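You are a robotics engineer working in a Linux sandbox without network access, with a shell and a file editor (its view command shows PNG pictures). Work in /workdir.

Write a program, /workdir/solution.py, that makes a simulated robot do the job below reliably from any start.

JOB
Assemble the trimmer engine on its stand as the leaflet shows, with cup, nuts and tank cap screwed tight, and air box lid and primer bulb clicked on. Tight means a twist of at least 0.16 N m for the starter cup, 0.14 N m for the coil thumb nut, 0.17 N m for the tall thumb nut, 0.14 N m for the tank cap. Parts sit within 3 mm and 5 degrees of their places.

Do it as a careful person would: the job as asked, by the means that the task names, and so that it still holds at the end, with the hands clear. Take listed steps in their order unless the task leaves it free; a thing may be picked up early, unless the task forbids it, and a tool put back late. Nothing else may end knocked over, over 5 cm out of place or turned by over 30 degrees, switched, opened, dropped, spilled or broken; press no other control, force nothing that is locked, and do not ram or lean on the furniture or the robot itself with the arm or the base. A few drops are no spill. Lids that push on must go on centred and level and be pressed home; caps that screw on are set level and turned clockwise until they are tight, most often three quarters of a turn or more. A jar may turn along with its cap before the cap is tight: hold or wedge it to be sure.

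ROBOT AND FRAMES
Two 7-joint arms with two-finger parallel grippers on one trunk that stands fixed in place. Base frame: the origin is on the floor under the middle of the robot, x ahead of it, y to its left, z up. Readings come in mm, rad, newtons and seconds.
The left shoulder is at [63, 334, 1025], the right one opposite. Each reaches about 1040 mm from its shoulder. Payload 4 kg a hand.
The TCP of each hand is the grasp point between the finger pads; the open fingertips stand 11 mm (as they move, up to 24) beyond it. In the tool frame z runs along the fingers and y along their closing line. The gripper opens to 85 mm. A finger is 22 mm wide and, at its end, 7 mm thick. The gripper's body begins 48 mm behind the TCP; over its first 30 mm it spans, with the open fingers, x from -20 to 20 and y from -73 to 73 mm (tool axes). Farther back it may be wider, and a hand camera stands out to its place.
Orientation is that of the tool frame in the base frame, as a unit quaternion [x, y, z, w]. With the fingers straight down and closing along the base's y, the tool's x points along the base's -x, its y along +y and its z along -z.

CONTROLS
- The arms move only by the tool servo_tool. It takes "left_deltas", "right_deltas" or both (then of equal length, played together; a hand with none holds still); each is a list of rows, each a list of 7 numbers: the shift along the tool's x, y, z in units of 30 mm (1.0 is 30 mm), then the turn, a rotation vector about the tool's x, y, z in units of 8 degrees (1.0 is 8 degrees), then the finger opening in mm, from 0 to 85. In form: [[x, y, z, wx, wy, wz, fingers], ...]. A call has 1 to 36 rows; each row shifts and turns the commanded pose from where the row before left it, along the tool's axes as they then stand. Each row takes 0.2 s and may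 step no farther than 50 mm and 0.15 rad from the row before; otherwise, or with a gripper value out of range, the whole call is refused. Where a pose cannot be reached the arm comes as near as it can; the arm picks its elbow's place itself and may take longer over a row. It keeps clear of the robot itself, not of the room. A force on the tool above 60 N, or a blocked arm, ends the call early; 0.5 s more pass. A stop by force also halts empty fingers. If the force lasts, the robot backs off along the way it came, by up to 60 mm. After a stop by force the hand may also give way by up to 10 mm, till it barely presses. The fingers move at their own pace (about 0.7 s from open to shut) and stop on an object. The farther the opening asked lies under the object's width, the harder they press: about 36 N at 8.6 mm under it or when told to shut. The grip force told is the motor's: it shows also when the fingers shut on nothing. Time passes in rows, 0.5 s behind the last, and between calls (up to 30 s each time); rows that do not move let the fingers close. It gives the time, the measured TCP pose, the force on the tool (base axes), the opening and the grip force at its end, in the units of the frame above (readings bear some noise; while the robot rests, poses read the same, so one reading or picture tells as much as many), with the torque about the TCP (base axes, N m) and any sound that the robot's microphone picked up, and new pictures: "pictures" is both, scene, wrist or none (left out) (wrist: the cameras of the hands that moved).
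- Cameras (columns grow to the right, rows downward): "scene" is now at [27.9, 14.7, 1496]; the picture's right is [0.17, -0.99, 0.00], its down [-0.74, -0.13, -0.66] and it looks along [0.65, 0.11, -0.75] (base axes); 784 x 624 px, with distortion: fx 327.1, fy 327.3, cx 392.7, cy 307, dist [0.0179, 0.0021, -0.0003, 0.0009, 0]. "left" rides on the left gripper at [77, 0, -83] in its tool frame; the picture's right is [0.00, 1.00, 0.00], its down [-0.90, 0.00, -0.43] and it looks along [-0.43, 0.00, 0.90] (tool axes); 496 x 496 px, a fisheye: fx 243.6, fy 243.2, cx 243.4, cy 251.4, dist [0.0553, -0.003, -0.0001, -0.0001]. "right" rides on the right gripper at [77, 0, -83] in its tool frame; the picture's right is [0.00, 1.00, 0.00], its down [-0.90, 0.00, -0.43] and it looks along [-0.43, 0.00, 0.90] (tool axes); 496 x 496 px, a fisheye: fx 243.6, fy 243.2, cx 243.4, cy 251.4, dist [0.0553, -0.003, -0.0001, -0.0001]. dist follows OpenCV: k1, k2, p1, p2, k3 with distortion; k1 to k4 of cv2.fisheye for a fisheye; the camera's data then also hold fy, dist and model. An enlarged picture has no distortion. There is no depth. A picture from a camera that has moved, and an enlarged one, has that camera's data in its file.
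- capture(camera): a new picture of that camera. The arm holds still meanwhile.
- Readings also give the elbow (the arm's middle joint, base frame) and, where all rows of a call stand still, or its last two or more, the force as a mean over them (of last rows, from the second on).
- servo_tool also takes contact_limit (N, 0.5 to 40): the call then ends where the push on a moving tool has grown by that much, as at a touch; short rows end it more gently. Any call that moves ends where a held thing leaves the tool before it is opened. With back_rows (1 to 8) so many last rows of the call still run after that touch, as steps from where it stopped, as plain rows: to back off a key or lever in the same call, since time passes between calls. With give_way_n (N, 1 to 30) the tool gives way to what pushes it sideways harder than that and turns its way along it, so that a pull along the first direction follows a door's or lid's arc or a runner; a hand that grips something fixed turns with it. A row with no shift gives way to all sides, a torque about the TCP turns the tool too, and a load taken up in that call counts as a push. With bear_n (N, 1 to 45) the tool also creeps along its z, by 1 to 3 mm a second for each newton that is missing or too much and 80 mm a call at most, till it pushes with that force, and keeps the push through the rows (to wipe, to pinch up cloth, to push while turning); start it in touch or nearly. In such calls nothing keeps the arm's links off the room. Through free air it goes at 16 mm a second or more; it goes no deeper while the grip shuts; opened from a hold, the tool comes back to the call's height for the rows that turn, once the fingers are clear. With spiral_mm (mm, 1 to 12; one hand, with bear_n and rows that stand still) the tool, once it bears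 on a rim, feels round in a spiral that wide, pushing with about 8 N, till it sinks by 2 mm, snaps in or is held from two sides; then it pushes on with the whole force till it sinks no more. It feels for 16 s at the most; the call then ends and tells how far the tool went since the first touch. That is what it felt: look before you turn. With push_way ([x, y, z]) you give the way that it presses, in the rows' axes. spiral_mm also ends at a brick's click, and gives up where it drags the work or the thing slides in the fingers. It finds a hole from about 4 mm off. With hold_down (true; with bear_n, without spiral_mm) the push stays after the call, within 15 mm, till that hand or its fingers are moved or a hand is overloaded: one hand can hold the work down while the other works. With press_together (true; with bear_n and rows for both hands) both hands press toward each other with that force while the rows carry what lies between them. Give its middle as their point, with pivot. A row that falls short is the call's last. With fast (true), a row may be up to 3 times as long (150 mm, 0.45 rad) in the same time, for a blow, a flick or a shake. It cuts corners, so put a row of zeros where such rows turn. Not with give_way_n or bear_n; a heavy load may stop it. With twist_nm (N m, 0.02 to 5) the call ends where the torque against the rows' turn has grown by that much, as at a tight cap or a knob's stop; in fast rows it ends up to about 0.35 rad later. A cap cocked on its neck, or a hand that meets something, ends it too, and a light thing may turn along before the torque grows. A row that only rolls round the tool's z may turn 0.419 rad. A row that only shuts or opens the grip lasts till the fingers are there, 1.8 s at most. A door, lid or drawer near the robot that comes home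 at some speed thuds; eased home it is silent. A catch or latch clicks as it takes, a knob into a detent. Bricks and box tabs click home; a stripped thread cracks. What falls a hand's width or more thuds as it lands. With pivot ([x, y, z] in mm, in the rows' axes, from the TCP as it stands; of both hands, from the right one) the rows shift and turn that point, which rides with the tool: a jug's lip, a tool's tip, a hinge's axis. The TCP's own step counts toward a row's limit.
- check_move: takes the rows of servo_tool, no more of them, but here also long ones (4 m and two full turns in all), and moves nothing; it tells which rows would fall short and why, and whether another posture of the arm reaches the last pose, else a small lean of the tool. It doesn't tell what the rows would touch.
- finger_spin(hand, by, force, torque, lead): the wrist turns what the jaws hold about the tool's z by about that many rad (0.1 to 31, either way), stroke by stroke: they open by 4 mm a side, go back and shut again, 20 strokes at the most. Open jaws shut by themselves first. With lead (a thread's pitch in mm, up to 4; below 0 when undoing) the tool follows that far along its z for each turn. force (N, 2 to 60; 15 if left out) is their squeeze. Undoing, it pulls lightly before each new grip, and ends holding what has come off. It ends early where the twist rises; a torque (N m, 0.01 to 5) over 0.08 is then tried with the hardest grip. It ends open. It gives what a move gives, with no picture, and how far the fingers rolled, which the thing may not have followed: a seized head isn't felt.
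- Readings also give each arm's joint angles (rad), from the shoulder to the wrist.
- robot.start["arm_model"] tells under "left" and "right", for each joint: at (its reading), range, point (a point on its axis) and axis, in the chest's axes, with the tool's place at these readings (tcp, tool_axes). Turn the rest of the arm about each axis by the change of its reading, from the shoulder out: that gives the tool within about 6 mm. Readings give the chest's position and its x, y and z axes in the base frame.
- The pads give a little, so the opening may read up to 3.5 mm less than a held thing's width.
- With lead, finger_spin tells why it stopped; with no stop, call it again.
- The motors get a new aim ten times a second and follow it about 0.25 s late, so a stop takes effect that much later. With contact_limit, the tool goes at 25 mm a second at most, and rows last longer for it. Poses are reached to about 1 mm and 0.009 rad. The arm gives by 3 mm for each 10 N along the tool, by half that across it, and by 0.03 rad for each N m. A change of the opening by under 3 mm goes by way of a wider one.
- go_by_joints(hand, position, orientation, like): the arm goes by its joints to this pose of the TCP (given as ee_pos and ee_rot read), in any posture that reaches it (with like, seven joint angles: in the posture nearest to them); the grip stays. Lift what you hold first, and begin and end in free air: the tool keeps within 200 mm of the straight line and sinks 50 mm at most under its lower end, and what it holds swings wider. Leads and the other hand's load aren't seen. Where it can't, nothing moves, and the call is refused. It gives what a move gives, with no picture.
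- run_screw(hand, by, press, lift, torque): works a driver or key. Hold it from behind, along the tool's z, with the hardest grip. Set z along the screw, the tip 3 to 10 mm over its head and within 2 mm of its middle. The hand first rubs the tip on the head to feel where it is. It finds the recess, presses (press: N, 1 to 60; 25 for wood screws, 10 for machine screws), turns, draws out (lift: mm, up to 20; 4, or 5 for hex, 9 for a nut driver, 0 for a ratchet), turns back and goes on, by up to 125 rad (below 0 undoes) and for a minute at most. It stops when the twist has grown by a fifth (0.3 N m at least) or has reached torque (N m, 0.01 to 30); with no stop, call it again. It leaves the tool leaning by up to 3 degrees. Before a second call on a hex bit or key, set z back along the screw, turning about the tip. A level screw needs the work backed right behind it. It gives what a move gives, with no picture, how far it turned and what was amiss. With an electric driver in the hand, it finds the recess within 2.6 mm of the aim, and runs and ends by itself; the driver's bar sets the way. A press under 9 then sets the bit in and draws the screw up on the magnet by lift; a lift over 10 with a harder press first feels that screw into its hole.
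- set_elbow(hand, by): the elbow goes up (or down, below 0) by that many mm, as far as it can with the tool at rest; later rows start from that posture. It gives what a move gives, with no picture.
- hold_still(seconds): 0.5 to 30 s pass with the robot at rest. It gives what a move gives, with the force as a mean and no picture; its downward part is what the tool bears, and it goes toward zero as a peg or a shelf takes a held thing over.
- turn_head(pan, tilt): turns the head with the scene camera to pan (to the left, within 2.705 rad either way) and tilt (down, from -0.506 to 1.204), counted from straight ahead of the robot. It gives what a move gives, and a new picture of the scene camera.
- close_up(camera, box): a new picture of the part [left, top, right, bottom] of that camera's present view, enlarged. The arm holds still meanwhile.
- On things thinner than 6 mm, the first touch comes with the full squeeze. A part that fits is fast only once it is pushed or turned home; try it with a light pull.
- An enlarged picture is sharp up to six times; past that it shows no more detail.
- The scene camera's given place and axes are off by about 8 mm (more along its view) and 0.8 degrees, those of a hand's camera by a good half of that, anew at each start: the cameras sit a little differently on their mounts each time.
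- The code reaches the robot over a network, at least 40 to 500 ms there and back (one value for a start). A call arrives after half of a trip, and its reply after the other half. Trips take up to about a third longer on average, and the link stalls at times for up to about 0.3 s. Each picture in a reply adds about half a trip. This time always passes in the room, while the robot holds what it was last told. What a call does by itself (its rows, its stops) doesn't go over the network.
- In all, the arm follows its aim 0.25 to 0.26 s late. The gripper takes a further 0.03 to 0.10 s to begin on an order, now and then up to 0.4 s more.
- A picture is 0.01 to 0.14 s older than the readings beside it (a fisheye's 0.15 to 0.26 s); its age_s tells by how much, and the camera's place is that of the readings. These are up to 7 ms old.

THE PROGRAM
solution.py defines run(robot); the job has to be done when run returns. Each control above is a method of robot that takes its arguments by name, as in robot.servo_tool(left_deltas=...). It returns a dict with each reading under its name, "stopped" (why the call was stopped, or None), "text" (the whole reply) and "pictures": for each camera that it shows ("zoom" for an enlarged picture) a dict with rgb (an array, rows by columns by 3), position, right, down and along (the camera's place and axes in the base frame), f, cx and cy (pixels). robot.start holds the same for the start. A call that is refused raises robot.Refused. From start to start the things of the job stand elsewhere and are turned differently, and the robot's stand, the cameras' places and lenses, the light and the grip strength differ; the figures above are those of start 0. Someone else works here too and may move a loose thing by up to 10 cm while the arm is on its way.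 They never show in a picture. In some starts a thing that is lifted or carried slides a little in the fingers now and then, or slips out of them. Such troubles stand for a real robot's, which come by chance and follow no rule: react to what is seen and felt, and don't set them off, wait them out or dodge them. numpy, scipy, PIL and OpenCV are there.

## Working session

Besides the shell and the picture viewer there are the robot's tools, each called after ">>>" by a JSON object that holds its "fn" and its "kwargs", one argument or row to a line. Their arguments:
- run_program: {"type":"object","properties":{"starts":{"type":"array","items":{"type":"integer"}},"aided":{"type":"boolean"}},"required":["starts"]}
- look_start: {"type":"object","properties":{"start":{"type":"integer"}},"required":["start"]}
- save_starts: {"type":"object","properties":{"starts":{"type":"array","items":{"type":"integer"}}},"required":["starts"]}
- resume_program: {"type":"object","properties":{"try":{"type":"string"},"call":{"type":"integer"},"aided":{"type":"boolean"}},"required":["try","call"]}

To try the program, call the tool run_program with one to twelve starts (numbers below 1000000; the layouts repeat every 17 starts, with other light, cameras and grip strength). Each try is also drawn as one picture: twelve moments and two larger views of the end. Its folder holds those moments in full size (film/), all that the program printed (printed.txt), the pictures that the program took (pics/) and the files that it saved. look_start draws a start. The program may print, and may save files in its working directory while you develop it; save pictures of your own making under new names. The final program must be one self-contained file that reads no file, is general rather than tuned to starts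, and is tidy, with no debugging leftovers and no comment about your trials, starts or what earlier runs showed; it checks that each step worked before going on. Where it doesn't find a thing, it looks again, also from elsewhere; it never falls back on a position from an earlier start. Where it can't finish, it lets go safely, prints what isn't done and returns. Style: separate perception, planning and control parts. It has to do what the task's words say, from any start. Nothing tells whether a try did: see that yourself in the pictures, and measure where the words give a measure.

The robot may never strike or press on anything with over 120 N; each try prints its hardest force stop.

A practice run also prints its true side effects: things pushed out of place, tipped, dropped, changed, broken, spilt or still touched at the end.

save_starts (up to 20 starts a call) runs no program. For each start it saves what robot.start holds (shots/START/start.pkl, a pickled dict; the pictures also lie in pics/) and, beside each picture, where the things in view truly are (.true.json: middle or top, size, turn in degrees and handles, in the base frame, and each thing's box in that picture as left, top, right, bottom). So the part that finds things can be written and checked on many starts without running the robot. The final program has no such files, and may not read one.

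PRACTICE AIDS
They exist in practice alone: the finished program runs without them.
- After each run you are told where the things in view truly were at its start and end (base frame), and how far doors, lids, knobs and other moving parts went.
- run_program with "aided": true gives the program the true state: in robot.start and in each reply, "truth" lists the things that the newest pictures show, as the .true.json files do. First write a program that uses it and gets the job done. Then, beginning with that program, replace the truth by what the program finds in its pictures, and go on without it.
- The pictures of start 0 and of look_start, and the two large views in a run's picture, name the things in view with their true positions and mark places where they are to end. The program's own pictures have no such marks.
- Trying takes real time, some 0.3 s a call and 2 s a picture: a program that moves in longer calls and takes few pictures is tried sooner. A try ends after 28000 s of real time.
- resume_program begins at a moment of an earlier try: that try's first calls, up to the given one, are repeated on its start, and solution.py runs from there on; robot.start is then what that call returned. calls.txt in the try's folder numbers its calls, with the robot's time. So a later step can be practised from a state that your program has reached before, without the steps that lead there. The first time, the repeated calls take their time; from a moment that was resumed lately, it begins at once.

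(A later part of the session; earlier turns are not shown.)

```bash
cd /workdir/dev; cat src/e_reach.py src/f_plan.py
```

```text
# ======================================================================
# Planning: what the arms reach, and grips and paths that touch nothing else
# ======================================================================

UPPER_ARM, FOREARM, WRIST_BEHIND_TCP = 420.8, 314.4, 309.5
FARTHEST_WRIST, NEAREST_WRIST = 722.0, 320.0


def hand_pose(position, facing, tilt):
    """Fingers down, the camera's side facing a heading, the fingers leaning that way by `tilt`."""
    return frame(position) @ turn('z', facing) @ turn('x', 180) @ turn('y', tilt)


def viewing_pose(target, facing, tilt, distance, above=6.0):
    """The hand's pose that shows a target a little above the middle of its camera's picture."""
    camera = hand_pose((0, 0, 0), facing, tilt) @ CAMERA_MOUNT @ turn('x', above)
    return hand_pose(np.asarray(target) - apply(camera, (0, 0, distance)), facing, tilt)


class Reach:
    """The space of one arm, told by the distance of its wrist from its shoulder."""

    def __init__(self, shoulder):
        self.shoulder = np.asarray(shoulder, float)

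    def bearing(self, position):
        way = np.asarray(position)[:2] - self.shoulder[:2]
        return math.degrees(math.atan2(way[1], way[0]))

    def to_wrist(self, pose):
        return pose[:3, 3] - WRIST_BEHIND_TCP * pose[:3, 2] - self.shoulder

    def stretch(self, pose):
        return float(np.linalg.norm(self.to_wrist(pose)))

    def bends(self, pose):
        """The angles of shoulder, elbow and wrist in the arm's upright plane, with the elbow up."""
        way = self.to_wrist(pose)
        outward, stretch = math.hypot(*way[:2]), np.clip(self.stretch(pose), 150, UPPER_ARM + FOREARM - 1)
        raised = math.acos((UPPER_ARM ** 2 + stretch ** 2 - FOREARM ** 2) / (2 * UPPER_ARM * stretch))
        shoulder = math.atan2(outward, way[2]) - raised
        elbow = math.acos((stretch ** 2 - UPPER_ARM ** 2 - FOREARM ** 2) / (2 * UPPER_ARM * FOREARM))
        hand = math.pi - math.atan2(pose[:2, 2] @ way[:2] / outward, -pose[2, 2])
        return np.degrees([shoulder, elbow, hand - shoulder - elbow])

    def swivel(self, pose, elbow):
        """How far an elbow is swung out of the arm's upright plane."""
        way = self.to_wrist(pose)
        aside = unit(np.cross(UP, way))
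        return math.degrees(math.atan2(*np.array([aside, np.cross(unit(way), aside)]) @ (elbow - self.shoulder)))

    def roll(self, pose):
        """How far the hand is turned from facing away from the shoulder."""
        return wrap(math.degrees(math.atan2(pose[0, 1], -pose[1, 1])) - self.bearing(pose[:3, 3]))

    def margin(self, pose):
        """Positive where the pose is within comfortable reach."""
        stretch = self.stretch(pose)
        return min(FARTHEST_WRIST - stretch, stretch - NEAREST_WRIST, 140 - abs(self.roll(pose)),
                   2.5 * (self.bends(pose)[2] + 2))

    def eased(self, pose):
        """The pose, leant about its TCP by as little as brings it within reach."""
        axis = np.cross(UP, unit((pose[:3, 3] - self.shoulder) * (1, 1, 0)))
        for _ in range(60):
            stretch = self.stretch(pose)
            if NEAREST_WRIST - 5 <= stretch <= FARTHEST_WRIST + 3:
                break
            leant = twist(np.r_[0, 0, 0, axis * (-1 if stretch > FARTHEST_WRIST else 1)])
            pose = frame(pose[:3, 3], leant[:3, :3] @ pose[:3, :3])
        return pose

    def between(self, start, end, stride=40.0):
        """Poses along a straight line, rolling the way that keeps the wrist off its stop."""
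        turned = (self.roll(end) - self.roll(start)
                  + self.bearing(end[:3, 3]) - self.bearing(start[:3, 3]))
        rest = untwist(inverse(turn('z', turned) @ start) @ end)[3:]
        way = end[:3, 3] - start[:3, 3]
        count = math.ceil(max(np.linalg.norm(way) / stride, (abs(turned) + np.linalg.norm(rest)) / 7, 1e-6))
        return [frame(start[:3, 3] + share * way,
                      (turn('z', share * turned) @ start @ twist(np.r_[0, 0, 0, share * rest]))[:3, :3])
                for share in np.arange(1, count + 1) / count]


class Relief:
    """The height of whatever stands on the bench, on a millimetre grid round the stand."""

    HALF = np.array([450, 800])

    def __init__(self, things, stand):
        self.corner, self.level = stand[:2, 3] - self.HALF, stand[2, 3]
        grid = np.full(2 * self.HALF[::-1], self.level, np.float32)
        layers = []
        for shape, pose in things:
            for hull in shape.hulls:
                points = apply(pose, hull)
                layers += [(z, points[points[:, 2] > z - 12, :2])
                           for z in np.arange(points[:, 2].max(), points[:, 2].min(), -12)]
        for z, points in sorted(layers, key=first):
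            cv2.fillConvexPoly(grid, cv2.convexHull((points - self.corner).round().astype(np.int32)), float(z))
        self.grids = {0: grid}

    def cells(self, points):
        x, y = np.clip((points[:, :2] - self.corner).round().astype(int), 0, 2 * self.HALF - 1).T
        return y, x

    def heights(self, points, margin=0):
        """The height of the highest thing within a margin of each point."""
        if margin not in self.grids:
            disc = cv2.getStructuringElement(cv2.MORPH_ELLIPSE, (2 * margin + 1,) * 2)
            self.grids[margin] = cv2.dilate(self.grids[0], disc)
        return self.grids[margin][self.cells(points)]

    def open_ground(self, points):
        """How far each point is from the nearest thing on the bench."""
        return cv2.distanceTransform(np.uint8(self.grids[0] < self.level + 1), cv2.DIST_L2, 3)[self.cells(points)]

    def rise(self, points, margin):
        """How far points have to go up to be over all that lies within a margin of them."""
        return float((self.heights(points, margin) - points[:, 2]).max())

    def meet(self, eye, toward, over):
        """The first point on a line of sight that is no more than `over` above the relief."""
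        points = eye + unit(toward - eye) * np.arange(100, 1500, 1.5)[:, None]
        return points[np.argmax(points[:, 2] < self.heights(points) + over)]

    def floors(self, spot, radius):
        """The levels that take up a fair share of the ground round a spot."""
        around = spot[:2] + radius * (np.indices((9, 9)).reshape(2, -1).T / 4 - 1)
        levels, counts = np.unique(self.heights(around).round(1), return_counts=True)
        return [levels[k] for k in np.argsort(-counts)[:3] if counts[k] >= min(12, counts.max())]

    def room(self, pose, gaps):
        """The free room (up to 6 mm) beside the fingers of a hand at these openings; 0 if it touches."""
        if self.rise(apply(pose, HAND_BODY.cloud), 6) > -6:
            return 0
        fingers = apply(pose, np.vstack([fingers_shape(round(gap)).cloud for gap in gaps]))
        return next((margin for margin in (6, 4, 2, 1) if self.rise(fingers, margin) < -0.5), 0)


def grasp_pose(grip, facing, tilt):
    """The hand's pose in the frame of a part that it holds."""
    sine, cosine = math.sin(math.radians(tilt)), math.cos(math.radians(tilt))
    tip = grip.low + (PAD_HALF_WIDTH + grip.aside) * sine
    touch = (tip + grip.high) / 2
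    return hand_pose((*grip.at, touch), facing, tilt) @ shift(-grip.aside, 0, (touch - tip) / cosine - fingertip(grip.width))


@dataclass
class Plan:
    """How a part is handled: the arm's side, the grip, the hand's pose on the part, and the part's last pose."""
    side: str
    grip: Grip
    grasp: np.ndarray
    goal: np.ndarray


APPROACH_ROOM, RELEASE_ROOM = 11.0, 7.0
HOVER = 40.0
FIRST_TURN, STROKE = 40, 90
CLIMB = 30.0


def awkwardness(reach, relief, pose, gaps, rise):
    """The cost of working at a pose and coming to it from above; infinite where that can't be done."""
    margin = min(reach.margin(pose), reach.margin(shift(z=rise) @ pose))
    room = margin >= 0 and relief.room(pose, gaps)
    if not room:
        return math.inf
    return (reach.roll(pose) / 25) ** 2 + max(0.0, 25 - margin) / 3 + 1.5 * (6 - room) ** 2


def holds(kind, reaches):
    """The ways to hold an upright part, each with its cost: side, grip, the hand's tilt and its headings."""
    for side, grip, tilt in product(reaches, kind.grips, range(8, 45, 4)):
        if grip.high - grip.low - (PAD_HALF_WIDTH + grip.aside) * math.sin(math.radians(tilt)) >= 3:
            facings = range(0, 360, 10) if grip.heading is None else (grip.heading, grip.heading + 180)
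            yield tilt / 1.5 + grip.cost, side, grip, tilt, facings


def seat_costs(reach, relief, seat, grip, tilt, turning, rise):
    """A function of the hand's heading: the cost of holding a part on its seat and turning it clockwise."""
    @lru_cache(maxsize=None)
    def cost(facing):
        return awkwardness(reach, relief, seat @ grasp_pose(grip, facing, tilt),
                           (grip.width, grip.width + RELEASE_ROOM), rise)

    return lambda facing: np.mean([cost((facing - turned) % 360) for turned in range(0, turning + 1, 10)])


def plan_placing(step, pose, seat, relief, reaches):
    """The handiest way to take a part from a pose to its seat, or None."""
    best, lowest = None, math.inf
    for base, side, grip, tilt, facings in holds(step.kind, reaches):
        if base >= lowest or lean(pose) > 30:
            continue
        placing = seat_costs(reaches[side], relief, seat, grip, tilt, FIRST_TURN * bool(step.thread), step.entry + 12)
        for facing in facings:
            grasp = grasp_pose(grip, facing, tilt)
            cost = base + awkwardness(reaches[side], relief, pose @ grasp,
                                      (grip.width, grip.width + APPROACH_ROOM), HOVER)
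            for yaw in range(0, 360, step.kind.period or 10) if cost < lowest else ():
                if cost + placing(facing + yaw) < lowest:
                    best, lowest = Plan(side, grip, grasp, seat @ turn('z', yaw)), cost + placing(facing + yaw)
    return best


def plan_fastening(step, seat, relief, reaches):
    """The handiest way to hold a part on its seat while it is screwed or pressed home, or None."""
    best, lowest = None, math.inf
    for base, side, grip, tilt, facings in holds(step.kind, reaches):
        working = seat_costs(reaches[side], relief, seat, grip, tilt, STROKE * bool(step.thread), 25)
        for facing in facings if base < lowest else ():
            if base + working(facing) < lowest:
                best, lowest = Plan(side, grip, grasp_pose(grip, facing, tilt), seat), base + working(facing)
    return best


TILTS = range(-36, 67, 6)


def side_holds(kind, pose):
    """For a part that lies anyhow: grips, the hand's headings on the part with a nearly level closing line,
    and for each the hand's tilt on the part at which the fingers point straight down."""
    up = pose[2, :3]
    for grip in kind.grips:
        ahead = math.degrees(math.atan2(up[1], up[0])) if grip.heading is None else grip.heading
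        for facing in ahead + np.arange(0, 360, 30 if grip.heading is None and abs(up[2]) > 0.95 else 180):
            forward, across, upward = up @ turn('z', facing)[:3, :3]
            if abs(across) < 0.4:
                yield grip, facing, math.degrees(math.atan2(-forward, upward))


def best_pinch(shape, grip, facing, tilt, ups):
    """The hand's pose on a part that gives the pads most of it while the fingertips stay off the floor,
    whichever of the directions `ups` is up; and the length (mm) over which the pads touch it."""
    spine = np.array([(*grip.at, z) for z in np.arange(0.5, shape.height)])
    spine = spine[np.abs(shape.distance(spine + turn('z', facing)[:3, 1] * grip.width / 2)) < 0.9]
    if len(spine) == 0:
        return None, 0
    hand, tip = hand_pose(spine.mean(axis=0), facing, tilt), fingertip(grip.width)
    aside, depth = np.indices((25, 21)).reshape(2, -1) - np.array([[12], [4]])
    x, _, z = apply(inverse(hand), spine).T[:, :, None]
    touch = ((np.abs(x + aside) < PAD_HALF_WIDTH - 1) & (z < depth - 1) & (z > depth - 20)).sum(axis=0)
    for edge, back in product((-PAD_HALF_WIDTH, PAD_HALF_WIDTH), (0, 30)):
        corners = apply(hand, np.c_[edge - aside, np.full(len(aside), grip.width / 2 + 2.5), depth - back])
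        touch *= shape.distance(corners) > 1.2
        for up in ups:
            touch *= corners @ up > (shape.skin @ up).min() + 1.3
    best = np.argmax(np.minimum(touch, 10) - 0.03 * np.hypot(aside, depth - 8))
    grasp = hand @ shift(-aside[best], 0, depth[best] - tip)
    clear = fingers_shape(round(grip.width + 2)).distance(apply(inverse(grasp), shape.cloud)).min() > -0.3
    return grasp, touch[best] * clear


def pinches(kind, pose, righting):
    """Ways to take up a part that lies anyhow and set it down again, the cheapest first: the cost, the grip,
    the hand's pose on the part and the hand's last tilt.

    With `righting` it ends upright, or so nearly that it settles there; on its side if it lies upside down.
    """
    shape, options = kind.shape, []
    foot = np.hypot(*(shape.skin[shape.skin[:, 2] < 0.5] - shape.centre_of_mass).T[:2])
    tipping = math.degrees(math.atan2(foot.min(), shape.centre_of_mass[2]))
    for grip, facing, plumb in side_holds(kind, pose):
        if not righting:
            goals = [(0, plumb)]
        elif abs(plumb) > 135:
            goals = [(0, 90), (0, -90)]
        else:
            goals = [(12 * share, np.clip(plumb, -share * tipping, share * tipping)) for share in (0, 0.25, 0.5)]
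        for (cost, goal), tilt in product(goals, TILTS):
            last = wrap(plumb + tilt - goal)
            if TILTS[0] <= last <= TILTS[-1]:
                ups = pose[2, :3], -hand_pose((0, 0, 0), facing, goal)[:3, 2]
                grasp, touch = best_pinch(shape, grip, facing, plumb + tilt, ups)
                if touch >= 3:
                    cost += 2 * max(0, 8 - touch) + ((tilt - 15) / 18) ** 2 + ((last - 15) / 18) ** 2
                    options.append((cost, grip, grasp, last))
    return sorted(options, key=first)


def plan_righting(kind, pose, places, relief, reaches):
    """A way to turn a part toward upright at one of the places on the bench; failing that, to take it
    as it lies to a place with more room. None if there is neither."""
    places = np.array(places)
    room, way = relief.open_ground(places), np.linalg.norm(places - pose[:3, 3], axis=1)
    for righting in (True, False):
        costs = way / 40 + np.maximum(0, 130 - room) / (20 if righting else 4)
        usable = (room > kind.shape.size + 15) & ((way > 50) | (righting and lean(pose) > 20))
        best, lowest = None, math.inf
        for (base, grip, grasp, last), (side, reach) in product(pinches(kind, pose, righting), reaches.items()):
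            gaps = grip.width, grip.width + APPROACH_ROOM
            taking = base + awkwardness(reach, relief, pose @ grasp, gaps, HOVER) if base < lowest else math.inf
            for k, aside in product([k for k in np.argsort(costs) if usable[k]], range(-90, 91, 30)):
                if taking + costs[k] >= lowest:
                    break
                hand = hand_pose(places[k], reach.bearing(places[k]) + aside, last)
                goal = on_floor(kind.shape, hand @ inverse(grasp), places[k])
                cost = taking + costs[k] + awkwardness(reach, relief, goal @ grasp, gaps, HOVER)
                if cost < lowest:
                    best, lowest = Plan(side, grip, grasp, goal), cost
        if best is not None:
            return best
    return None


def bench_places(spots, level):
    """A grid of places between spots that are known to be on the bench."""
    outline = cv2.convexHull(np.float32(spots)[:, :2].copy())
    left, top, width, height = cv2.boundingRect(outline)
    return [(x, y, level) for x, y in product(range(left, left + width, 30), range(top, top + height, 30))
            if cv2.pointPolygonTest(outline, (x, y), True) > 10]


def plan_path(reach, relief, start, end, load, stride, least=-math.inf):
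    """Poses that lead from start to end over the relief, and no lower than `least` on the way.

    `load` are the points that ride on the hand.
    """
    line = [start, *reach.between(start, end, stride)]
    heights = np.full(len(line), max(least, min(start[2, 3], end[2, 3])))
    heights[[0, -1]] = np.maximum(heights[[0, -1]], (start[2, 3], end[2, 3]))
    apart = np.abs(np.subtract.outer(np.arange(len(line)), np.arange(len(line))))
    for _ in range(4):
        heights = (heights - CLIMB * apart).max(axis=1)
        heights = np.minimum(np.maximum.accumulate(heights), np.maximum.accumulate(heights[::-1])[::-1])
        path = [reach.eased(shift(z=height - pose[2, 3]) @ pose) for pose, height in zip(line, heights)]
        needed = heights.copy()
        for k, (a, b) in enumerate(zip(path, path[1:])):
            for share in (0.0, 0.33, 0.67, 1.0):
                pose = a @ twist(untwist(inverse(a) @ b) * share)
                needed[k:k + 2] = np.maximum(needed[k:k + 2], pose[2, 3] + relief.rise(apply(pose, load), 12) + 8)
        if np.all(needed < heights + 1):
            break
        heights = needed
    return [*path, end]
```

```bash
cd /workdir/dev; cat src/g_arm.py src/h_work.py
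```

```text
# ======================================================================
# Control: moving the arms and taking pictures
# ======================================================================

class Trouble(Exception):
    """Something did not work; the step may be tried again."""


def camera_pose(picture):
    axes = np.array([picture['right'], picture['down'], picture['along']], float).T
    return frame(picture['position'], Rotation.from_matrix(axes).as_matrix())


def lens_pixels(lens, points):
    """Pixels of points, given in the camera's frame, in its full picture."""
    radius = np.maximum(np.hypot(points[:, 0], points[:, 1]), 1e-6)
    if lens.get('model') == 'fisheye':
        angle = np.arctan2(radius, points[:, 2])
        bent = angle * (1 + lens['dist'][0] * angle ** 2 + lens['dist'][1] * angle ** 4)
    else:
        slope = radius / np.maximum(points[:, 2], 1e-3)
        bent = slope * (1 + lens['dist'][0] * slope ** 2)
    return (lens['cx'], lens['cy']) + lens['f'] * points[:, :2] * (bent / radius)[:, None]


def enlarge(robot, camera, lens, target, radius):
    """An enlarged picture of a ball round a target that is given in the camera's frame."""
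    size = np.array(lens['rgb'].shape[1::-1])
    middle = lens_pixels(lens, target[None])[0]
    half = max(lens['f'] * math.atan2(radius, np.linalg.norm(target)), size[1] / 12) * size / size[1]
    half = np.minimum(half, size / 2)
    middle = np.clip(middle, half, size - half)
    return robot.close_up(camera=camera, box=[int(v) for v in (*(middle - half), *(middle + half))])['pictures']['zoom']


class Head:
    """The scene camera."""

    def __init__(self, robot):
        self.robot, self.lens = robot, robot.start['pictures']['scene']
        self.correction = np.eye(4)

    def turn(self, pan, tilt):
        self.lens = self.robot.turn_head(pan=pan, tilt=min(tilt, 1.2))['pictures']['scene']

    def face(self, target):
        way = np.asarray(target) - self.lens['position']
        self.turn(math.atan2(way[1], way[0]), math.atan2(-way[2], math.hypot(way[0], way[1])))

    def look_ahead(self):
        return self.look(apply(camera_pose(self.lens), (0, 0, 1000)), 530)

    def look(self, target, radius):
        local = apply(inverse(camera_pose(self.lens) @ self.correction), target)
        picture = enlarge(self.robot, 'scene', self.lens, local, radius)
        return View(picture, camera_pose(picture) @ self.correction)


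class Arm:
    """One arm with its gripper and its camera."""

    def __init__(self, robot, side):
        self.robot, self.side, self.clicks = robot, side, 0
        self.read(robot.start)
        joints = robot.start['arm_model'][side]['point']
        self.reach = Reach(np.add(robot.start['chest position'], (*joints[0][:2], joints[1][2])))
        self.lens = robot.start['pictures'][side]
        self.lens_offset = frame((self.pose @ CAMERA_MOUNT)[:3, 3] - self.lens['position'])
        self.mount = CAMERA_MOUNT
        self.opening = WIDEST

    def read(self, reply):
        side = self.side
        self.reply = reply
        self.pose = frame(reply[f'{side}_ee_pos'], Rotation.from_quat(reply[f'{side}_ee_rot']).as_matrix())
        self.gap = reply[f'{side}_finger_gap']
        self.joints = np.array(reply[f'{side}_joint angles'], float)
        self.force = np.array(reply.get(f'{side}_mean force', reply[f'{side}_wrist_force']), float)
        self.moment = np.array(reply[f'{side}_moment'], float)
        self.clicks += any(word in reply.get('text', '').partition('heard:')[2] for word in ('snap', 'click'))

    @property
    def position(self):
        return self.pose[:3, 3]

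    def rows(self, poses, stride=45.0):
        """Rows of servo_tool that lead through poses from where the hand is."""
        rows, here = [], self.pose
        for pose in poses:
            way = untwist(inverse(here) @ pose)
            count = math.ceil(max(np.linalg.norm(way[:3]) / stride, np.linalg.norm(way[3:]) / 8, 1e-6))
            for k in range(count):
                back = Rotation.from_rotvec(-np.radians(way[3:]) * k / count)
                rows.append([*(back.apply(way[:3]) / count / 30), *(way[3:] / count / 8), self.opening])
            here = pose
        return [[float(value) for value in row] for row in rows]

    def still(self, count):
        return [[0.0] * 6 + [float(self.opening)]] * count

    def play(self, rows, **options):
        """Runs rows; gives why they were stopped, or None."""
        for begin in range(0, len(rows), 36):
            self.read(self.robot.servo_tool(**{f'{self.side}_deltas': rows[begin:begin + 36]},
                                            pictures='none', **options))
            if self.reply['stopped']:
                break
        return self.reply['stopped']

    def follow(self, poses, stride=45.0, rest=4, **options):
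        return self.play(self.rows(poses, stride) + self.still(rest), **options)

    def home_in(self, pose, within=0.6, tries=3):
        """Goes to a nearby pose and corrects the small error with which moves end."""
        for _ in range(tries):
            miss = untwist(inverse(pose) @ self.pose)
            if np.linalg.norm((self.position - pose[:3, 3])[:2]) < within and np.abs(miss).max() < 1.5:
                break
            self.follow([pose if np.abs(miss[3:]).max() > 0.7 else frame(pose[:3, 3], self.pose[:3, :3])], 12, rest=3)

    def down(self):
        """The way down in the tool's axes."""
        return (-self.pose[2, :3]).tolist()

    def set_opening(self, opening):
        self.opening = float(np.clip(opening, 0, WIDEST))
        self.play(self.still(3))

    def swing_to(self, pose):
        """Goes to a pose by the joints, into the plain posture with the elbow up."""
        sign = -1 if self.side == 'left' else 1
        shoulder, elbow, wrist = self.reach.bends(pose)
        like = (sign * self.reach.bearing(pose[:3, 3]), shoulder, 0, elbow, 0, wrist, sign * self.reach.roll(pose))
        try:
            self.read(self.robot.go_by_joints(
                hand=self.side, position=pose[:3, 3].tolist(),
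                orientation=Rotation.from_matrix(pose[:3, :3]).as_quat().tolist(), like=np.radians(like).tolist()))
        except self.robot.Refused:
            self.follow([self.reach.eased(between) for between in self.reach.between(self.pose, pose)])

    @property
    def contorted(self):
        """Whether the shoulder or the wrist has flipped toward its stops."""
        return self.joints[1] < 0 or np.abs(self.joints[[0, 2, 4]]).max() > 2.0

    def raise_elbow(self):
        if abs(self.reach.swivel(self.pose, np.array(self.reply[f'{self.side}_elbow']))) > 20:
            self.read(self.robot.set_elbow(hand=self.side, by=300))

    def look(self, target, radius):
        """An enlarged view of a ball round a target; it also brings the hand's pose up to date."""
        local = apply(inverse(self.pose @ self.mount), target)
        picture = enlarge(self.robot, self.side, self.lens, local, radius)
        self.pose = self.lens_offset @ camera_pose(picture) @ inverse(CAMERA_MOUNT)
        return View(picture, self.pose @ self.mount, [(fingers_shape(round(self.gap)), self.pose)])


# ======================================================================
# Control: getting about the bench and keeping track of the things there
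# ======================================================================

@dataclass(eq=False)
class Part:
    """A part of the kit: its step, its pose (None: not known), the point where it was last,
    whether it is screwed tight or clicked on, and whether its step is done."""
    step: Step
    pose: np.ndarray = None
    last_seen: np.ndarray = None
    fast: bool = False
    done: bool = False

    @property
    def kind(self):
        return self.step.kind

    def forget(self):
        if self.pose is not None:
            self.pose, self.last_seen = None, apply(self.pose, self.kind.shape.middle)


class Workplace:
    """The robot at its bench: what it knows of the things there, and how it gets about."""

    def __init__(self, robot):
        self.head = Head(robot)
        self.arms = {side: Arm(robot, side) for side in ('left', 'right')}
        self.reaches = {side: arm.reach for side, arm in self.arms.items()}
        self.parts = [Part(step) for step in STEPS]
        self.stand = self.leaflet = None
        self.places = []

    @property
    def level(self):
        return self.stand[2, 3]

    def seat(self, part):
        return self.stand @ shift(*part.step.seat)

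    def things(self, without=()):
        """Shapes and poses of all that is known to stand on the bench."""
        things = [(STAND, self.stand), (LEAFLET, self.leaflet)]
        things += [(part.kind.shape, part.pose) for part in self.parts if part not in without]
        return [thing for thing in things if thing[1] is not None]

    def relief(self, without=()):
        return Relief(self.things(without), self.stand)

    @staticmethod
    def rest_pose(arm):
        outward = np.sign(arm.reach.shoulder[1])
        return hand_pose(arm.reach.shoulder + (370, outward * 290, -65), outward * 40, 10)

    def travel(self, arm, pose, load=None):
        """Takes a hand to a pose over whatever is in the way: high when empty, low with a load."""
        points = [HAND_BODY.cloud, fingers_shape(round(arm.gap)).cloud]
        if load is None:
            points.append(fingers_shape(round(arm.opening)).cloud)
            far = np.linalg.norm((pose[:3, 3] - arm.position)[:2]) > 60
            path = plan_path(arm.reach, self.relief(), arm.pose, pose, np.vstack(points), 36, self.level + 110 * far)
        else:
            path = plan_path(arm.reach, self.relief(), arm.pose, pose, np.vstack([*points, load]), 20)
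        stopped = arm.follow(path, 48)
        note('travelled', len(path), arm.position - pose[:3, 3], arm.joints, tail(arm))
        if stopped or np.linalg.norm(arm.position - pose[:3, 3]) > 12:
            raise Trouble(f'the {arm.side} arm did not get there ({stopped or "out of reach"})')
        arm.raise_elbow()

    def park(self, arm):
        rest = self.rest_pose(arm)
        if self.stand is not None and np.linalg.norm(arm.position - rest[:3, 3]) > 30:
            self.travel(arm, rest)
        if arm.contorted:
            arm.swing_to(rest)

    def make_way_for(self, arm):
        for other in self.arms.values():
            if other is not arm:
                self.park(other)

    def get_ready(self):
        """Clears the view, finds the stand, the leaflet and the parts, and calibrates the cameras on the stand."""
        for arm in self.arms.values():
            arm.swing_to(self.rest_pose(arm))
        wide, seen = self.look_for_stand()
        self.stand, self.leaflet = seen, find_leaflet(wide, seen)
        close = self.head.look(apply(seen, STAND.middle), 240)
        stands = [self.calibrate(arm) for arm in self.arms.values()]
        self.stand = stands[0] @ twist(untwist(inverse(stands[0]) @ stands[1]) / 2)
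        self.head.correction = calibrate_head(close, seen, self.stand)
        wide.pose = wide.pose @ self.head.correction
        self.leaflet = find_leaflet(wide, self.stand)
        self.survey()
        seen = [part.pose[:3, 3] for part in self.parts if part.pose is not None]
        self.places = bench_places([*seen, *apply(self.stand, STAND.hulls[0])], self.level)
        for part in self.parts:
            if part.pose is None:
                with suppress(Trouble):
                    self.find_again(part)

    def look_for_stand(self):
        """Turns the head until it sees the stand; gives a wide view centred on that, and the stand's pose."""
        for tilt, pan in product((0.82, 0.6, 1.05), (0.0, 0.4, -0.4, 0.8, -0.8)):
            self.head.turn(pan, tilt)
            stand = find_stand(self.head.look_ahead())
            if stand is not None:
                self.head.face(apply(stand, (0, 0, 40)))
                wide = self.head.look_ahead()
                stand = find_stand(wide)
                if stand is not None:
                    return wide, stand
        raise Trouble('the stand is not to be seen')

    def calibrate(self, arm):
        """Looks at the stand from four sides; corrects the hand's camera and gives the stand's pose."""
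        target = apply(self.stand, (30, 0, 50))
        for farther in (0, 30, -15):
            views = []
            for aside, tilt, distance in ((0, 24, 270), (-55, 44, 255), (0, 30, 215), (55, 44, 255)):
                pose = viewing_pose(target, arm.reach.bearing(target) + aside, tilt, distance + farther)
                arm.follow([arm.reach.eased(between) for between in arm.reach.between(arm.pose, pose)], rest=4)
                arm.raise_elbow()
                arm.play(arm.still(2))
                views.append(arm.look(target, 175))
            error, stand, support = calibrate_hand(views, self.stand)
            note('calibrated', arm.side, untwist(error), stand[:3, 3], heading(stand), support)
            if support > 0.5:
                arm.mount = arm.mount @ error
                self.park(arm)
                return stand
        raise Trouble(f'the {arm.side} camera does not make out the stand')

    def overview(self):
        """Views of the whole bench by the scene camera."""
        self.make_way_for(None)
        return [self.head.look(apply(self.stand, (-10, y, 10)), 235) for y in (-320, 0, 320)]

    def survey(self, without=()):
        """Checks that the loose parts are where they were, and looks on the bench for those that are not."""
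        views, loose = self.overview(), [part for part in self.parts if not part.done and part not in without]
        for part in loose:
            if part.pose is not None and not still_there(views, part.kind, part.pose, self.things(without=[part])):
                note('survey: gone', part.kind.name)
                part.forget()
        missing = [part for part in loose if part.pose is None]
        for part, pose in zip(missing, find_parts(views, [part.kind for part in missing], self.level, self.things())):
            note('survey', part.kind.name, None) if pose is None else None
            part.pose = pose

    def look_round(self, spot, radius, distance):
        """Views of a ball round a spot from three sides, by the nearer hand."""
        arm = min(self.arms.values(), key=lambda arm: np.linalg.norm(arm.reach.shoulder - spot))
        self.make_way_for(arm)
        arm.opening = WIDEST
        hand, views = np.vstack([HAND_BODY.cloud, fingers_shape(WIDEST).cloud]), []
        for aside, tilt in ((0, 20), (-50, 50), (50, 50)):
            pose = arm.reach.eased(viewing_pose(spot, arm.reach.bearing(spot) + aside, tilt, distance))
            pose = arm.reach.eased(shift(z=max(0.0, self.relief().rise(apply(pose, hand), 12) + 25)) @ pose)
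            self.travel(arm, pose)
            views.append(arm.look(spot, radius))
        return views

    def spots_to_try(self, part):
        """Points where a part may be: first where it was last, then what ever wider looks turn up."""
        def spots_in(views):
            return likely_spots(views, part.kind, self.relief(), self.things(), (STAND, LEAFLET))[:3]

        if part.last_seen is not None:
            under = np.array([*part.last_seen[:2], self.relief().heights(part.last_seen[None])[0] + 8])
            on_pin = np.linalg.norm((part.last_seen - self.seat(part)[:3, 3])[:2]) < 20
            yield apply(self.seat(part), part.kind.shape.middle) if on_pin else under
            yield from spots_in(self.look_round(under, 150, 280))
        yield from spots_in(self.overview())
        for y, x in product((0, -260, 260, -480, 480), (-90, 110)):
            yield from spots_in(self.look_round(apply(self.stand, (x, y, 20)), 180, 300))

    def find_again(self, part):
        """Looks for a part that has been moved, has fallen or sits in doubt, and takes its pose."""
        kind, seat = part.kind, self.seat(part)
        for spot in self.spots_to_try(part):
            views, known = self.look_round(spot, 1.3 * kind.shape.size + 22, 190 + kind.shape.size), self.things()
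            on_pin = [shift(z=z) @ seat for z in np.arange(0, part.step.entry, 4)]
            support, pose = fit_lying(views, kind, spot, self.relief().floors(spot, kind.shape.size), known,
                                      on_pin if np.linalg.norm((spot - seat[:3, 3])[:2]) < 30 else ())
            note('tried', spot, support, *(() if pose is None else (apply(pose, kind.shape.middle), round(lean(pose)))))
            dump('fit', views=views, spot=spot, kind=kind.name, known=known, pose=pose)
            twins = [other.pose for other in self.parts if other.kind is kind and other.pose is not None]
            if support > 0.58 and not any(np.linalg.norm((pose - twin)[:3, 3]) < kind.shape.size for twin in twins):
                part.pose = pose
                return
        raise Trouble('it is not to be seen')
```

```bash
cd /workdir/dev; cat src/i_skills.py
```

```text
# ======================================================================
# Control: the skills
# ======================================================================

class Handling:
    """What one hand does with one part, by a plan."""

    def __init__(self, place, part, plan):
        self.place, self.part, self.plan, self.shape = place, part, plan, part.kind.shape
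        self.arm, self.width = place.arms[plan.side], plan.grip.width
        self.hold = inverse(plan.grasp)
        note('####', place.parts.index(part), part.kind.name, type(self).__name__, plan.side, 'tilt', round(180 - lean(part.pose @ plan.grasp)), round(180 - lean(plan.goal @ plan.grasp)), 'grip', part.kind.grips.index(plan.grip), 'from', part.pose[:3, 3].round(), round(lean(part.pose)))

    @property
    def carried(self):
        """The pose of the part if it is in the fingers."""
        return self.arm.pose @ self.hold

    @property
    def height(self):
        """How far the held part is over its goal."""
        return self.carried[2, 3] - self.plan.goal[2, 3]

    @property
    def holding(self):
        return self.arm.opening == 0 and abs(self.arm.gap - self.width) < 4.5

    def run(self):
        clicks = self.arm.clicks
        try:
            self.work()
        except Trouble:
            self.give_up()
            raise
        finally:
            if self.part.step.clicks and self.arm.clicks > clicks:
                self.part.fast = True

    def work(self):
        raise NotImplementedError

    def give_up(self):
        self.part.forget()
        self.let_go()

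    def look(self, pose):
        return self.arm.look(apply(pose, self.shape.middle), 1.1 * self.shape.size + 12)

    def depth(self, pose):
        """How far the fingertips go down past the top of the part at a pose."""
        tips = apply(pose @ self.plan.grasp, fingers_shape(round(self.width)).skin)
        return apply(pose, self.shape.skin)[:, 2].max() - tips[:, 2].min()

    def hover(self, pose, rise):
        self.place.make_way_for(self.arm)
        self.arm.opening = min(self.width + APPROACH_ROOM, WIDEST)
        self.place.travel(self.arm, shift(z=rise) @ pose @ self.plan.grasp)

    def take_hold(self, pose, clearance=4.0):
        """Brings the fingers down round the part and shuts them."""
        arm, grasp = self.arm, pose @ self.plan.grasp
        away = unit(UP - grasp[2, 1] * grasp[:3, 1])
        arm.follow([frame(away * (self.depth(pose) + clearance)) @ grasp], 15, rest=2)
        arm.follow([grasp], 5, rest=1, contact_limit=8)
        note('down', arm.position - grasp[:3, 3], tail(arm))
        if np.linalg.norm(arm.position - grasp[:3, 3]) > 4:
            raise Trouble('the fingers met something beside it')

    def shut(self):
        self.arm.set_opening(0)
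        if not self.holding:
            raise Trouble('the fingers did not shut on it')

    def let_go(self):
        arm = self.arm
        if arm.opening == 0 and arm.gap > 3:
            arm.set_opening(max(self.width, arm.gap) + RELEASE_ROOM)
        above = [arm.reach.eased(shift(z=rise) @ arm.pose) for rise in (20, 45)]
        if arm.follow(above, 12):
            arm.follow(above[1:], 12)

    def inspect(self, height):
        """Looks whether the part is at a height over its seat; if that isn't plain, its pose counts as unknown."""
        expected, others = shift(z=height) @ self.plan.goal, self.place.things(without=[self.part])
        view = self.look(expected)
        fits = [fit_pose([view], self.shape, shift(z=rise) @ expected, (0.3, 0.3, 2, 0.7, 0.7, 2), screens=others)
                for rise in (0, 3, 6, 10)]
        supports = [edge_support(view, self.shape, pose, others) for pose in fits]
        best = int(np.argmax(supports - 0.02 * np.arange(len(fits))))
        note('inspected', untwist(inverse(expected) @ fits[best]), np.array(supports))
        self.part.pose = expected
        if supports[best] < 0.55 or fits[best][2, 3] > expected[2, 3] + 2.5 or lean(fits[best]) > 3:
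            self.part.forget()

    def turn_about_part(self, rows, **options):
        return self.arm.play(rows, pivot=self.hold[:3, 3].tolist(), **options)

    def turning(self, degrees, step, sink=0.0):
        """Rows that turn the hand clockwise about the part's axis."""
        count, down = math.ceil(abs(degrees) / step), -self.hold[:3, 2]
        return [[*(down * sink / count / 30).tolist(), *(down * degrees / count / 8).tolist(), self.arm.opening]] * count

    def stroke(self, degrees, twist_limit):
        """Shuts the fingers and turns with a light push; gives how far it went."""
        arm, before = self.arm, self.arm.pose
        arm.opening = 0.0
        stopped = self.turn_about_part(arm.still(1) + self.turning(degrees, 8.5, sink=degrees / STROKE), twist_nm=twist_limit)
        state(self, 'stroke')
        if not self.holding:
            raise Trouble('the fingers lost it on its thread')
        return min(wrap(heading(before) - heading(arm.pose)), degrees - 1) if stopped else degrees


class Carrying(Handling):
    """Takes a part up and sets it down elsewhere."""

    def __init__(self, place, part, plan):
        super().__init__(place, part, plan)
        self.origin, self.lifted, self.bias = part.pose, False, np.zeros(6)

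    def work(self):
        self.pick()
        self.set_down(self.plan.goal)

    def give_up(self):
        if self.lifted and self.holding:
            with suppress(Trouble):
                self.set_down(self.origin)
                return
            self.arm.follow([shift(z=self.place.level - self.carried[2, 3]) @ self.arm.pose], 4, contact_limit=8)
        if self.lifted:
            self.part.pose = self.carried
        super().give_up()

    def fit_resting(self, view):
        """Corrects the pose of the part where it rests."""
        guess, others = self.part.pose, self.place.things(without=[self.part])
        guess = (match_edges(view, self.shape, [guess], 5) or [guess])[0]
        pose = fit_pose([view], self.shape, guess, (2, 2, 0, 0, 0, 4), about=frame(apply(guess, self.shape.middle)), screens=others)
        note('seen', (pose - self.part.pose)[:2, 3], edge_support(view, self.shape, pose, others))
        if edge_support(view, self.shape, pose, others) < 0.5:
            raise Trouble('it is not where it was')
        self.part.pose = self.origin = pose

    def pick(self):
        arm, part = self.arm, self.part
        self.hover(part.pose, max(HOVER, self.depth(part.pose) + 14))
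        self.fit_resting(self.look(part.pose))
        self.take_hold(part.pose)
        self.shut()
        view = self.look(part.pose)
        self.fit_resting(view)
        self.hold = inverse(arm.pose) @ part.pose
        self.bias = np.clip(self.slide_seen(view)[1], -1.5, 1.5)
        note('gripped', arm.gap, arm.reply[arm.side + '_gripper_force'], untwist(self.plan.grasp @ self.hold), 'bias', self.bias)
        arm.follow([shift(z=10) @ arm.pose], 5, rest=3, contact_limit=15)
        if self.holding and arm.force[2] < -8:
            raise Trouble('it is stuck')
        part.forget()
        self.lifted = True
        self.check_hold()

    def between_pads(self):
        """The point between the pads, with z up and y along the closing line."""
        across = unit(self.arm.pose[:3, 1] * (1, 1, 0))
        return frame(apply(self.arm.pose, (0, 0, fingertip(self.width) - 5)), np.c_[np.cross(across, UP), across, UP])

    def slide_seen(self, view, drops=(0,)):
        """How well, and by what slide and swing between the pads, the part fits a picture."""
        about, fits = self.between_pads(), []
        for drop in drops:
            pose = fit_pose([view], self.shape, shift(z=-drop) @ self.carried, (0.5, 0.3, 2, 0.3, 4, 0.3),
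                            about=shift(z=-drop) @ about)
            fits.append((edge_support(view, self.shape, pose), untwist(inverse(about) @ pose @ inverse(self.carried) @ about)))
            if fits[-1][0] > 0.8:
                break
        return max(fits, key=first)

    def check_hold(self):
        """Makes sure that the part is still in the fingers, and notes how it has slid there."""
        if not self.holding:
            raise Trouble('it slipped out of the fingers')
        support, slide = self.slide_seen(self.look(self.carried), (0, 4, 8, 12))
        slide = slide - self.bias
        note('hold', slide, support, self.arm.gap)
        if support < 0.5:
            raise Trouble('it sits oddly in the fingers')
        if slide[2] < -1.5 or abs(slide[4]) > max(4, 100 / self.shape.size):
            about = self.between_pads()
            self.hold = inverse(self.arm.pose) @ about @ twist(slide) @ inverse(about) @ self.carried
            self.bias = np.zeros(6)
            note('SLID')

    def carry(self, pose):
        self.place.travel(self.arm, pose @ inverse(self.hold), apply(self.hold, self.shape.cloud))

    def set_down(self, pose):
        self.carry(shift(z=14) @ pose)
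        self.arm.follow([shift(z=-1) @ pose @ inverse(self.hold)], 4, rest=2, contact_limit=5)
        state(self, 'set down')
        self.part.pose = self.carried
        self.part.forget()
        self.let_go()


class Placing(Carrying):
    """Puts a part on its pin, and starts it on its thread if it has one."""

    def work(self):
        step = self.part.step
        self.pick()
        self.carry(shift(z=step.entry + 12) @ self.plan.goal)
        if not any(self.insert() for _ in range(3)):
            raise Trouble('it does not go onto its pin')
        down = self.height < step.rest + 2.5
        self.part.pose, self.lifted = self.carried, False
        if step.thread and down:
            self.stroke(FIRST_TURN, step.thread.tight)
        self.let_go()
        self.inspect(step.rest if step.thread else 0.0)

    def insert(self):
        """Lowers the part over its pin, feeling round for the way where it sticks; gives whether it went on."""
        arm, step = self.arm, self.part.step
        self.check_hold()
        arm.home_in(shift(z=step.entry + 3) @ self.plan.goal @ inverse(self.hold))
        state(self, 'aimed')
        arm.follow([shift(z=step.rest - 2.5 - self.height) @ arm.pose], 4, rest=2, contact_limit=8)
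        state(self, 'lowered')
        for _ in range(2):
            if self.holding and self.height > step.rest + 2:
                arm.play(arm.still(2), bear_n=10, push_way=arm.down(), spiral_mm=3)
                state(self, 'SPIRAL')
        if not self.holding:
            raise Trouble('it slipped out of the fingers')
        if self.height < max(step.rest + 2.5, step.entry - 5):
            return True
        arm.follow([shift(z=step.entry + 12 - self.height) @ arm.pose], 8)
        return False


class Pressing(Handling):
    """Presses a part home until it clicks."""

    def work(self):
        seat = self.plan.goal
        self.hover(seat, self.depth(seat) + 12)
        self.take_hold(shift(z=self.part.step.rest) @ seat, 6)
        self.shut()
        clicked = self.press((8, 14, 20))
        self.let_go()
        if not clicked:
            clicked = self.press_from_above()
        if not clicked:
            raise Trouble('it does not click')
        self.inspect(0.0)

    def press(self, forces):
        """Presses down harder and harder; gives whether a click was heard."""
        arm, clicks = self.arm, self.arm.clicks
        for force in forces:
            if arm.clicks == clicks:
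                arm.play(arm.still(5), bear_n=force, push_way=arm.down())
                state(self, 'pressed')
        return arm.clicks > clicks

    def press_from_above(self):
        """Presses on the middle of the part's top with the fingertips."""
        arm, gap = self.arm, 0.4 * self.width
        rotation = (self.plan.goal @ self.plan.grasp)[:3, :3]
        top = apply(self.plan.goal, (0, 0, self.shape.height))
        touching = frame(top - rotation @ (-PAD_HALF_WIDTH, 0, fingertip(gap)), rotation)
        arm.opening = gap
        arm.follow([shift(z=self.part.step.rest + 10) @ touching], 15, rest=2)
        arm.follow([shift(z=-2) @ touching], 4, rest=1, contact_limit=6)
        self.hold = inverse(touching) @ self.plan.goal
        state(self, 'touch')
        clicked = self.press((12, 20, 28, 36))
        self.let_go()
        return clicked


class Screwing(Handling):
    """Turns a part down its thread, stroke by stroke, and tightens it."""

    def work(self):
        step, home = self.part.step, shift(z=1) @ self.plan.goal
        self.hover(home, self.depth(home) + step.rest + 10)
        self.take_hold(home, step.rest + 4)
        needed, turns = (self.part.pose[2, 3] - self.plan.goal[2, 3]) / step.thread.pitch, 0.0
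        while not self.part.fast:
            if turns > step.rest / step.thread.pitch + 3:
                raise Trouble('it does not get tight')
            miss = untwist(inverse(home @ self.plan.grasp) @ self.arm.pose)
            turned = self.stroke(STROKE, step.thread.tight)
            self.turn_back(turned, 0.7 * miss)
            turns += turned / 360
            note('   back', turns, untwist(inverse(home) @ self.carried))
            if turned < STROKE or turns > needed + 1:
                self.part.fast = self.tighten()
        self.let_go()
        self.inspect(0.0)

    def turn_back(self, degrees, miss=np.zeros(6)):
        """Opens the fingers and turns back for a new stroke, making up for the miss at the start of the last."""
        arm = self.arm
        arm.opening = self.width + RELEASE_ROOM
        back = self.turning(-degrees, 8.5, sink=-degrees / STROKE) if degrees > 0.5 else []
        amends = [*(-miss[:3] / 30).tolist(), *(-miss[3:] / 8).tolist(), arm.opening]
        self.turn_about_part(arm.still(1) + back + [amends] + arm.still(1))

    def twist_felt(self):
        """The torque (N m) against turning clockwise about the part's axis."""
        lever = (self.arm.position - self.carried[:3, 3]) / 1000
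        return float(self.arm.moment[2] + np.cross(lever, self.arm.force)[2])

    def twist_held(self):
        """The mean of several new readings of that torque, since each bears noise."""
        readings = []
        for _ in range(4):
            self.arm.play(self.arm.still(1))
            readings.append(self.twist_felt())
        note('   held', np.array(readings))
        return float(np.mean(readings))

    def tighten(self):
        """Turns on in small steps until the twist is well over tight; gives whether it got over tight."""
        tight, felt, best = self.part.step.thread.tight, [], 0.0
        self.shut()
        while best < tight + 0.055 and len(felt) < STROKE / 3 and (len(felt) < 8 or max(felt) > 0.09):
            self.turn_about_part(self.turning(3, 3, sink=3 / STROKE) + self.arm.still(2))
            if not self.holding:
                raise Trouble('the fingers lost it on its thread')
            felt.append(self.twist_felt())
            if felt[-1] > max(best, tight + 0.02):
                best = max(best, self.twist_held())
        note('TWISTS', np.array(felt), 'best', best, self.arm.gap, tail(self.arm))
        if best > tight + 0.02:
            print(f'{self.part.kind.name}: tightened to {best:.2f} N m')
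            return True
        self.turn_back(3 * len(felt))
        return False


# ======================================================================
# The job
# ======================================================================

def next_handling(place, part):
    """The skill that takes a part on from where it is; None once its step is done."""
    step, seat, relief = part.step, place.seat(part), place.relief(without=[part])
    height = height_on_pin(part.kind, part.pose, seat)
    loose = (step.thread or step.clicks) and not part.fast
    if height < 2.8 and not loose:
        return None
    if height < step.rest + 2.8 and loose:
        skill, plan = Screwing if step.thread else Pressing, plan_fastening(step, seat, relief, place.reaches)
    else:
        part.fast = False
        skill, plan = Placing, plan_placing(step, part.pose, seat, relief, place.reaches)
        if plan is None:
            skill, plan = Carrying, plan_righting(part.kind, part.pose, place.places, relief, place.reaches)
    if plan is None:
        raise Trouble('no hand can get at it')
    return skill(place, part, plan)


def complete(place, part):
    """Works on a part until its step is done; gives whether it is."""
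    for _ in range(14):
        try:
            if part.pose is None:
                place.find_again(part)
            handling = next_handling(place, part)
            if handling is None:
                part.done = True
                break
            handling.run()
        except Trouble as trouble:
            print(f'{part.kind.name}: {trouble}')
            note('TROUBLE', trouble)
            part.forget()
    return part.done


def assemble(place):
    place.get_ready()
    for part in place.parts:
        if not complete(place, part):
            break


def run(robot):
    place = Workplace(robot)
    try:
        assemble(place)
    except Trouble as trouble:
        print(trouble)
    for arm in place.arms.values():
        with suppress(Trouble):
            place.park(arm)
    left = [part.kind.name for part in place.parts if not part.done]
    print('Not done: ' + ', '.join(left) if left else 'The engine is assembled.')
```

```bash
cd /workdir/dev; cat nt.sh; cat lg.py; ls ../runs | tail -30; cut -c1-260 ../runs/025_start23/notes.txt | tail -40
```

```text
#!/bin/bash
# nt.sh run from to [exclude-regex]
awk -F: -v a=$2 -v b=$3 '$1>=a && $1<=b' /workdir/runs/$1*/notes.txt | grep -Ev "${4:-^$}" | sed -E 's/stopped in row ([0-9]+) \((left|right) hand\): /STOP\1 /; s/the force on the tool changed.*/contact/; s/; the commanded pose is now the measured one//' | cut -c1-${W:-190}
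import sys,re
run,a,b=sys.argv[1],int(sys.argv[2]),int(sys.argv[3]); side=sys.argv[4] if len(sys.argv)>4 else 'left'
import glob
t=open(glob.glob(f'/workdir/runs/{run}*')[0]+'/calls.log').read()
for blk in re.split(r'^#',t,flags=re.M)[1:]:
    n=int(blk.split()[0])
    if a<=n<=b:
        g=lambda k:(re.search('^'+side+'_'+k+r': (.*)$',blk,re.M) or [0,''])[1].replace(',','')
        head=re.sub(r"'(pivot|push_way)': \[[^\]]*\]",r'\1',blk.split('\n')[0]).replace("'",'').replace('servo_tool','')
        tail=blk.split('head pan, tilt')[-1].split('\n',1)[1].strip()[:160] if 'head pan' in blk else ''
        print(head[:70],g('ee_pos'),'F',g('mean force') or g('wrist_force'),'M',g('moment'),g('finger_gap'),g('gripper_force'),g('joint angles') if len(sys.argv)>5 else '',tail)
017_start0
018_start0
019_start0
020_start0
021_start0
022_start17
023_start0
023_start1
023_start17
023_start2
023_start3
023_start4
024_start0
024_start1
024_start17
024_start2
024_start3
024_start5
025_start18
025_start19
025_start20
025_start21
025_start22
025_start23
025_start24
025_start25
025_start26
025_start27
025_start28
025_start29
21: calibrated left [-0.67 0.73 -8.4 0.27 0.11 -0.32] [695.2 99.8 740.0] 0.12 0.82
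22: travelled 20 [1.5 -0.60 -0.10] [-0.68 0.35 -0.03 1.7 0.02 0.88 -0.05] 
35: calibrated right [3.6 -0.98 -8.1 -0.66 0.33 -0.31] [694.7 100.2 739.6] 0.11 0.92
36: travelled 26 [-1.0 -0.40 -0.40] [0.07 0.49 1.1 1.8 -0.56 1.00 0.50] 
40: #### 0 flywheel Placing left tilt 8 8 grip 0 from [579.0 346.0 740.0] 0
41: travelled 12 [0.14 1.2 0.06] [-0.16 0.67 -0.19 1.7 0.20 0.62 -0.14] 
42: seen [0.04 0.36] 0.69
44: down [-0.91 -0.90 -0.44] 
46: seen [0.08 -0.66] 0.72
46: gripped 32.70 42.40 [1.2 0.01 0.32 0.05 -0.17 0.08] bias [-0.39 0.07 0.14 -0.06 -1.5 -0.00]
48: hold [0.05 -0.16 -0.67 -0.11 1.5 0.00] 0.64 32.70
49: travelled 17 [-1.1 -0.09 0.27] [0.25 0.90 -0.25 0.96 0.21 1.2 -0.11] 
50: hold [-0.63 0.38 0.59 0.04 1.1 -0.01] 0.88 32.70
53: aimed at [-0.13 0.37 45.0 0.07 -0.32 0.12] F [-0.12 -0.09 -2.8] M [-0.01 0.02 -0.03] 32.70 
54: lowered at [-0.32 0.30 -0.21 0.07 -0.32 0.12] F [-0.85 0.09 2.2] M [-0.01 0.08 -0.01] 32.70 
57: inspected [0.14 -0.15 0.89 0.20 0.28 0.00] [0.92 0.91 0.90 0.60]
57: #### 1 starter cup Placing left tilt 8 8 grip 0 from [568.0 230.0 740.0] 0
58: travelled 8 [0.05 0.57 -0.54] [0.06 0.70 -0.20 1.7 0.24 0.59 -0.22] 
59: seen [0.69 -5.5] 0.00
60: TROUBLE it is not where it was
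61: travelled 4 [0.41 -0.32 -0.44] [0.01 0.48 -0.25 2.1 0.47 0.29 -0.46] 
63: travelled 14 [-0.99 -2.0 -0.08] [-1.2 1.4 -1.3 2.0 1.0 0.52 0.68] 
66: travelled 18 [4.4 77.8 16.3] [-1.2 1.3 -1.1 2.1 0.21 0.17 1.2] hardest press of base, trunk or arm so far: 62 N | stops so far: 2 | stopped in row 5 (left hand): the arm was blocked (forearm on something outside); the commanded pose is now the measured one
66: TROUBLE the left arm did not get there (stopped in row 5 (left hand): the arm was blocked (forearm on something outside); the commanded pose is now the measured one)
67: travelled 15 [-20.7 6.3 -22.3] [-1.2 1.3 -1.1 2.2 0.20 0.12 1.2] hardest press of base, trunk or arm so far: 63 N | stops so far: 3 | stopped in row 3 (left hand): the arm was blocked (forearm on something outside); the commanded pose is now the measured o
67: TROUBLE the left arm did not get there (stopped in row 3 (left hand): the arm was blocked (forearm on something outside); the commanded pose is now the measured one)
68: travelled 14 [-21.1 4.3 -26.2] [-1.2 1.3 -1.1 2.2 0.18 0.07 1.2] hardest press of base, trunk or arm so far: 63 N | stops so far: 4 | stopped in row 3 (left hand): the arm was blocked (forearm on something outside); the commanded pose is now the measured o
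68: TROUBLE the left arm did not get there (stopped in row 3 (left hand): the arm was blocked (forearm on something outside); the commanded pose is now the measured one)
69: travelled 14 [-20.7 3.9 -29.0] [-1.1 1.3 -1.1 2.2 0.17 0.02 1.1] hardest press of base, trunk or arm so far: 63 N | stops so far: 5 | stopped in row 3 (left hand): the arm was blocked (forearm on something outside); the commanded pose is now the measured o
69: TROUBLE the left arm did not get there (stopped in row 3 (left hand): the arm was blocked (forearm on something outside); the commanded pose is now the measured one)
70: travelled 14 [0.31 0.18 0.26] [0.43 0.47 0.33 2.1 -0.55 0.30 0.53] hardest press of base, trunk or arm so far: 63 N | stops so far: 5
72: travelled 14 [0.31 0.33 0.22] [-1.1 1.1 -1.0 2.0 0.01 0.29 1.6] hardest press of base, trunk or arm so far: 63 N | stops so far: 5
75: travelled 17 [-0.22 1.3 0.52] [1.5 1.1 0.99 2.1 -3.0 -0.29 1.4] hardest press of base, trunk or arm so far: 63 N | stops so far: 5
77: tried [568.3 230.3 747.8] 0.00 [574.8 220.7 747.9] 180
77:    truth [([594, 327, 748], 0)]
78: travelled 14 [-1.3 -1.2 0.16] [0.89 0.41 0.93 2.0 -0.69 0.62 0.66] hardest press of base, trunk or arm so far: 63 N | stops so far: 5
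81: travelled 14 [0.65 0.31 1.0] [-1.3 1.0 -1.1 2.0 0.02 0.48 1.5] hardest press of base, trunk or arm so far: 63 N | stops so far: 5
```

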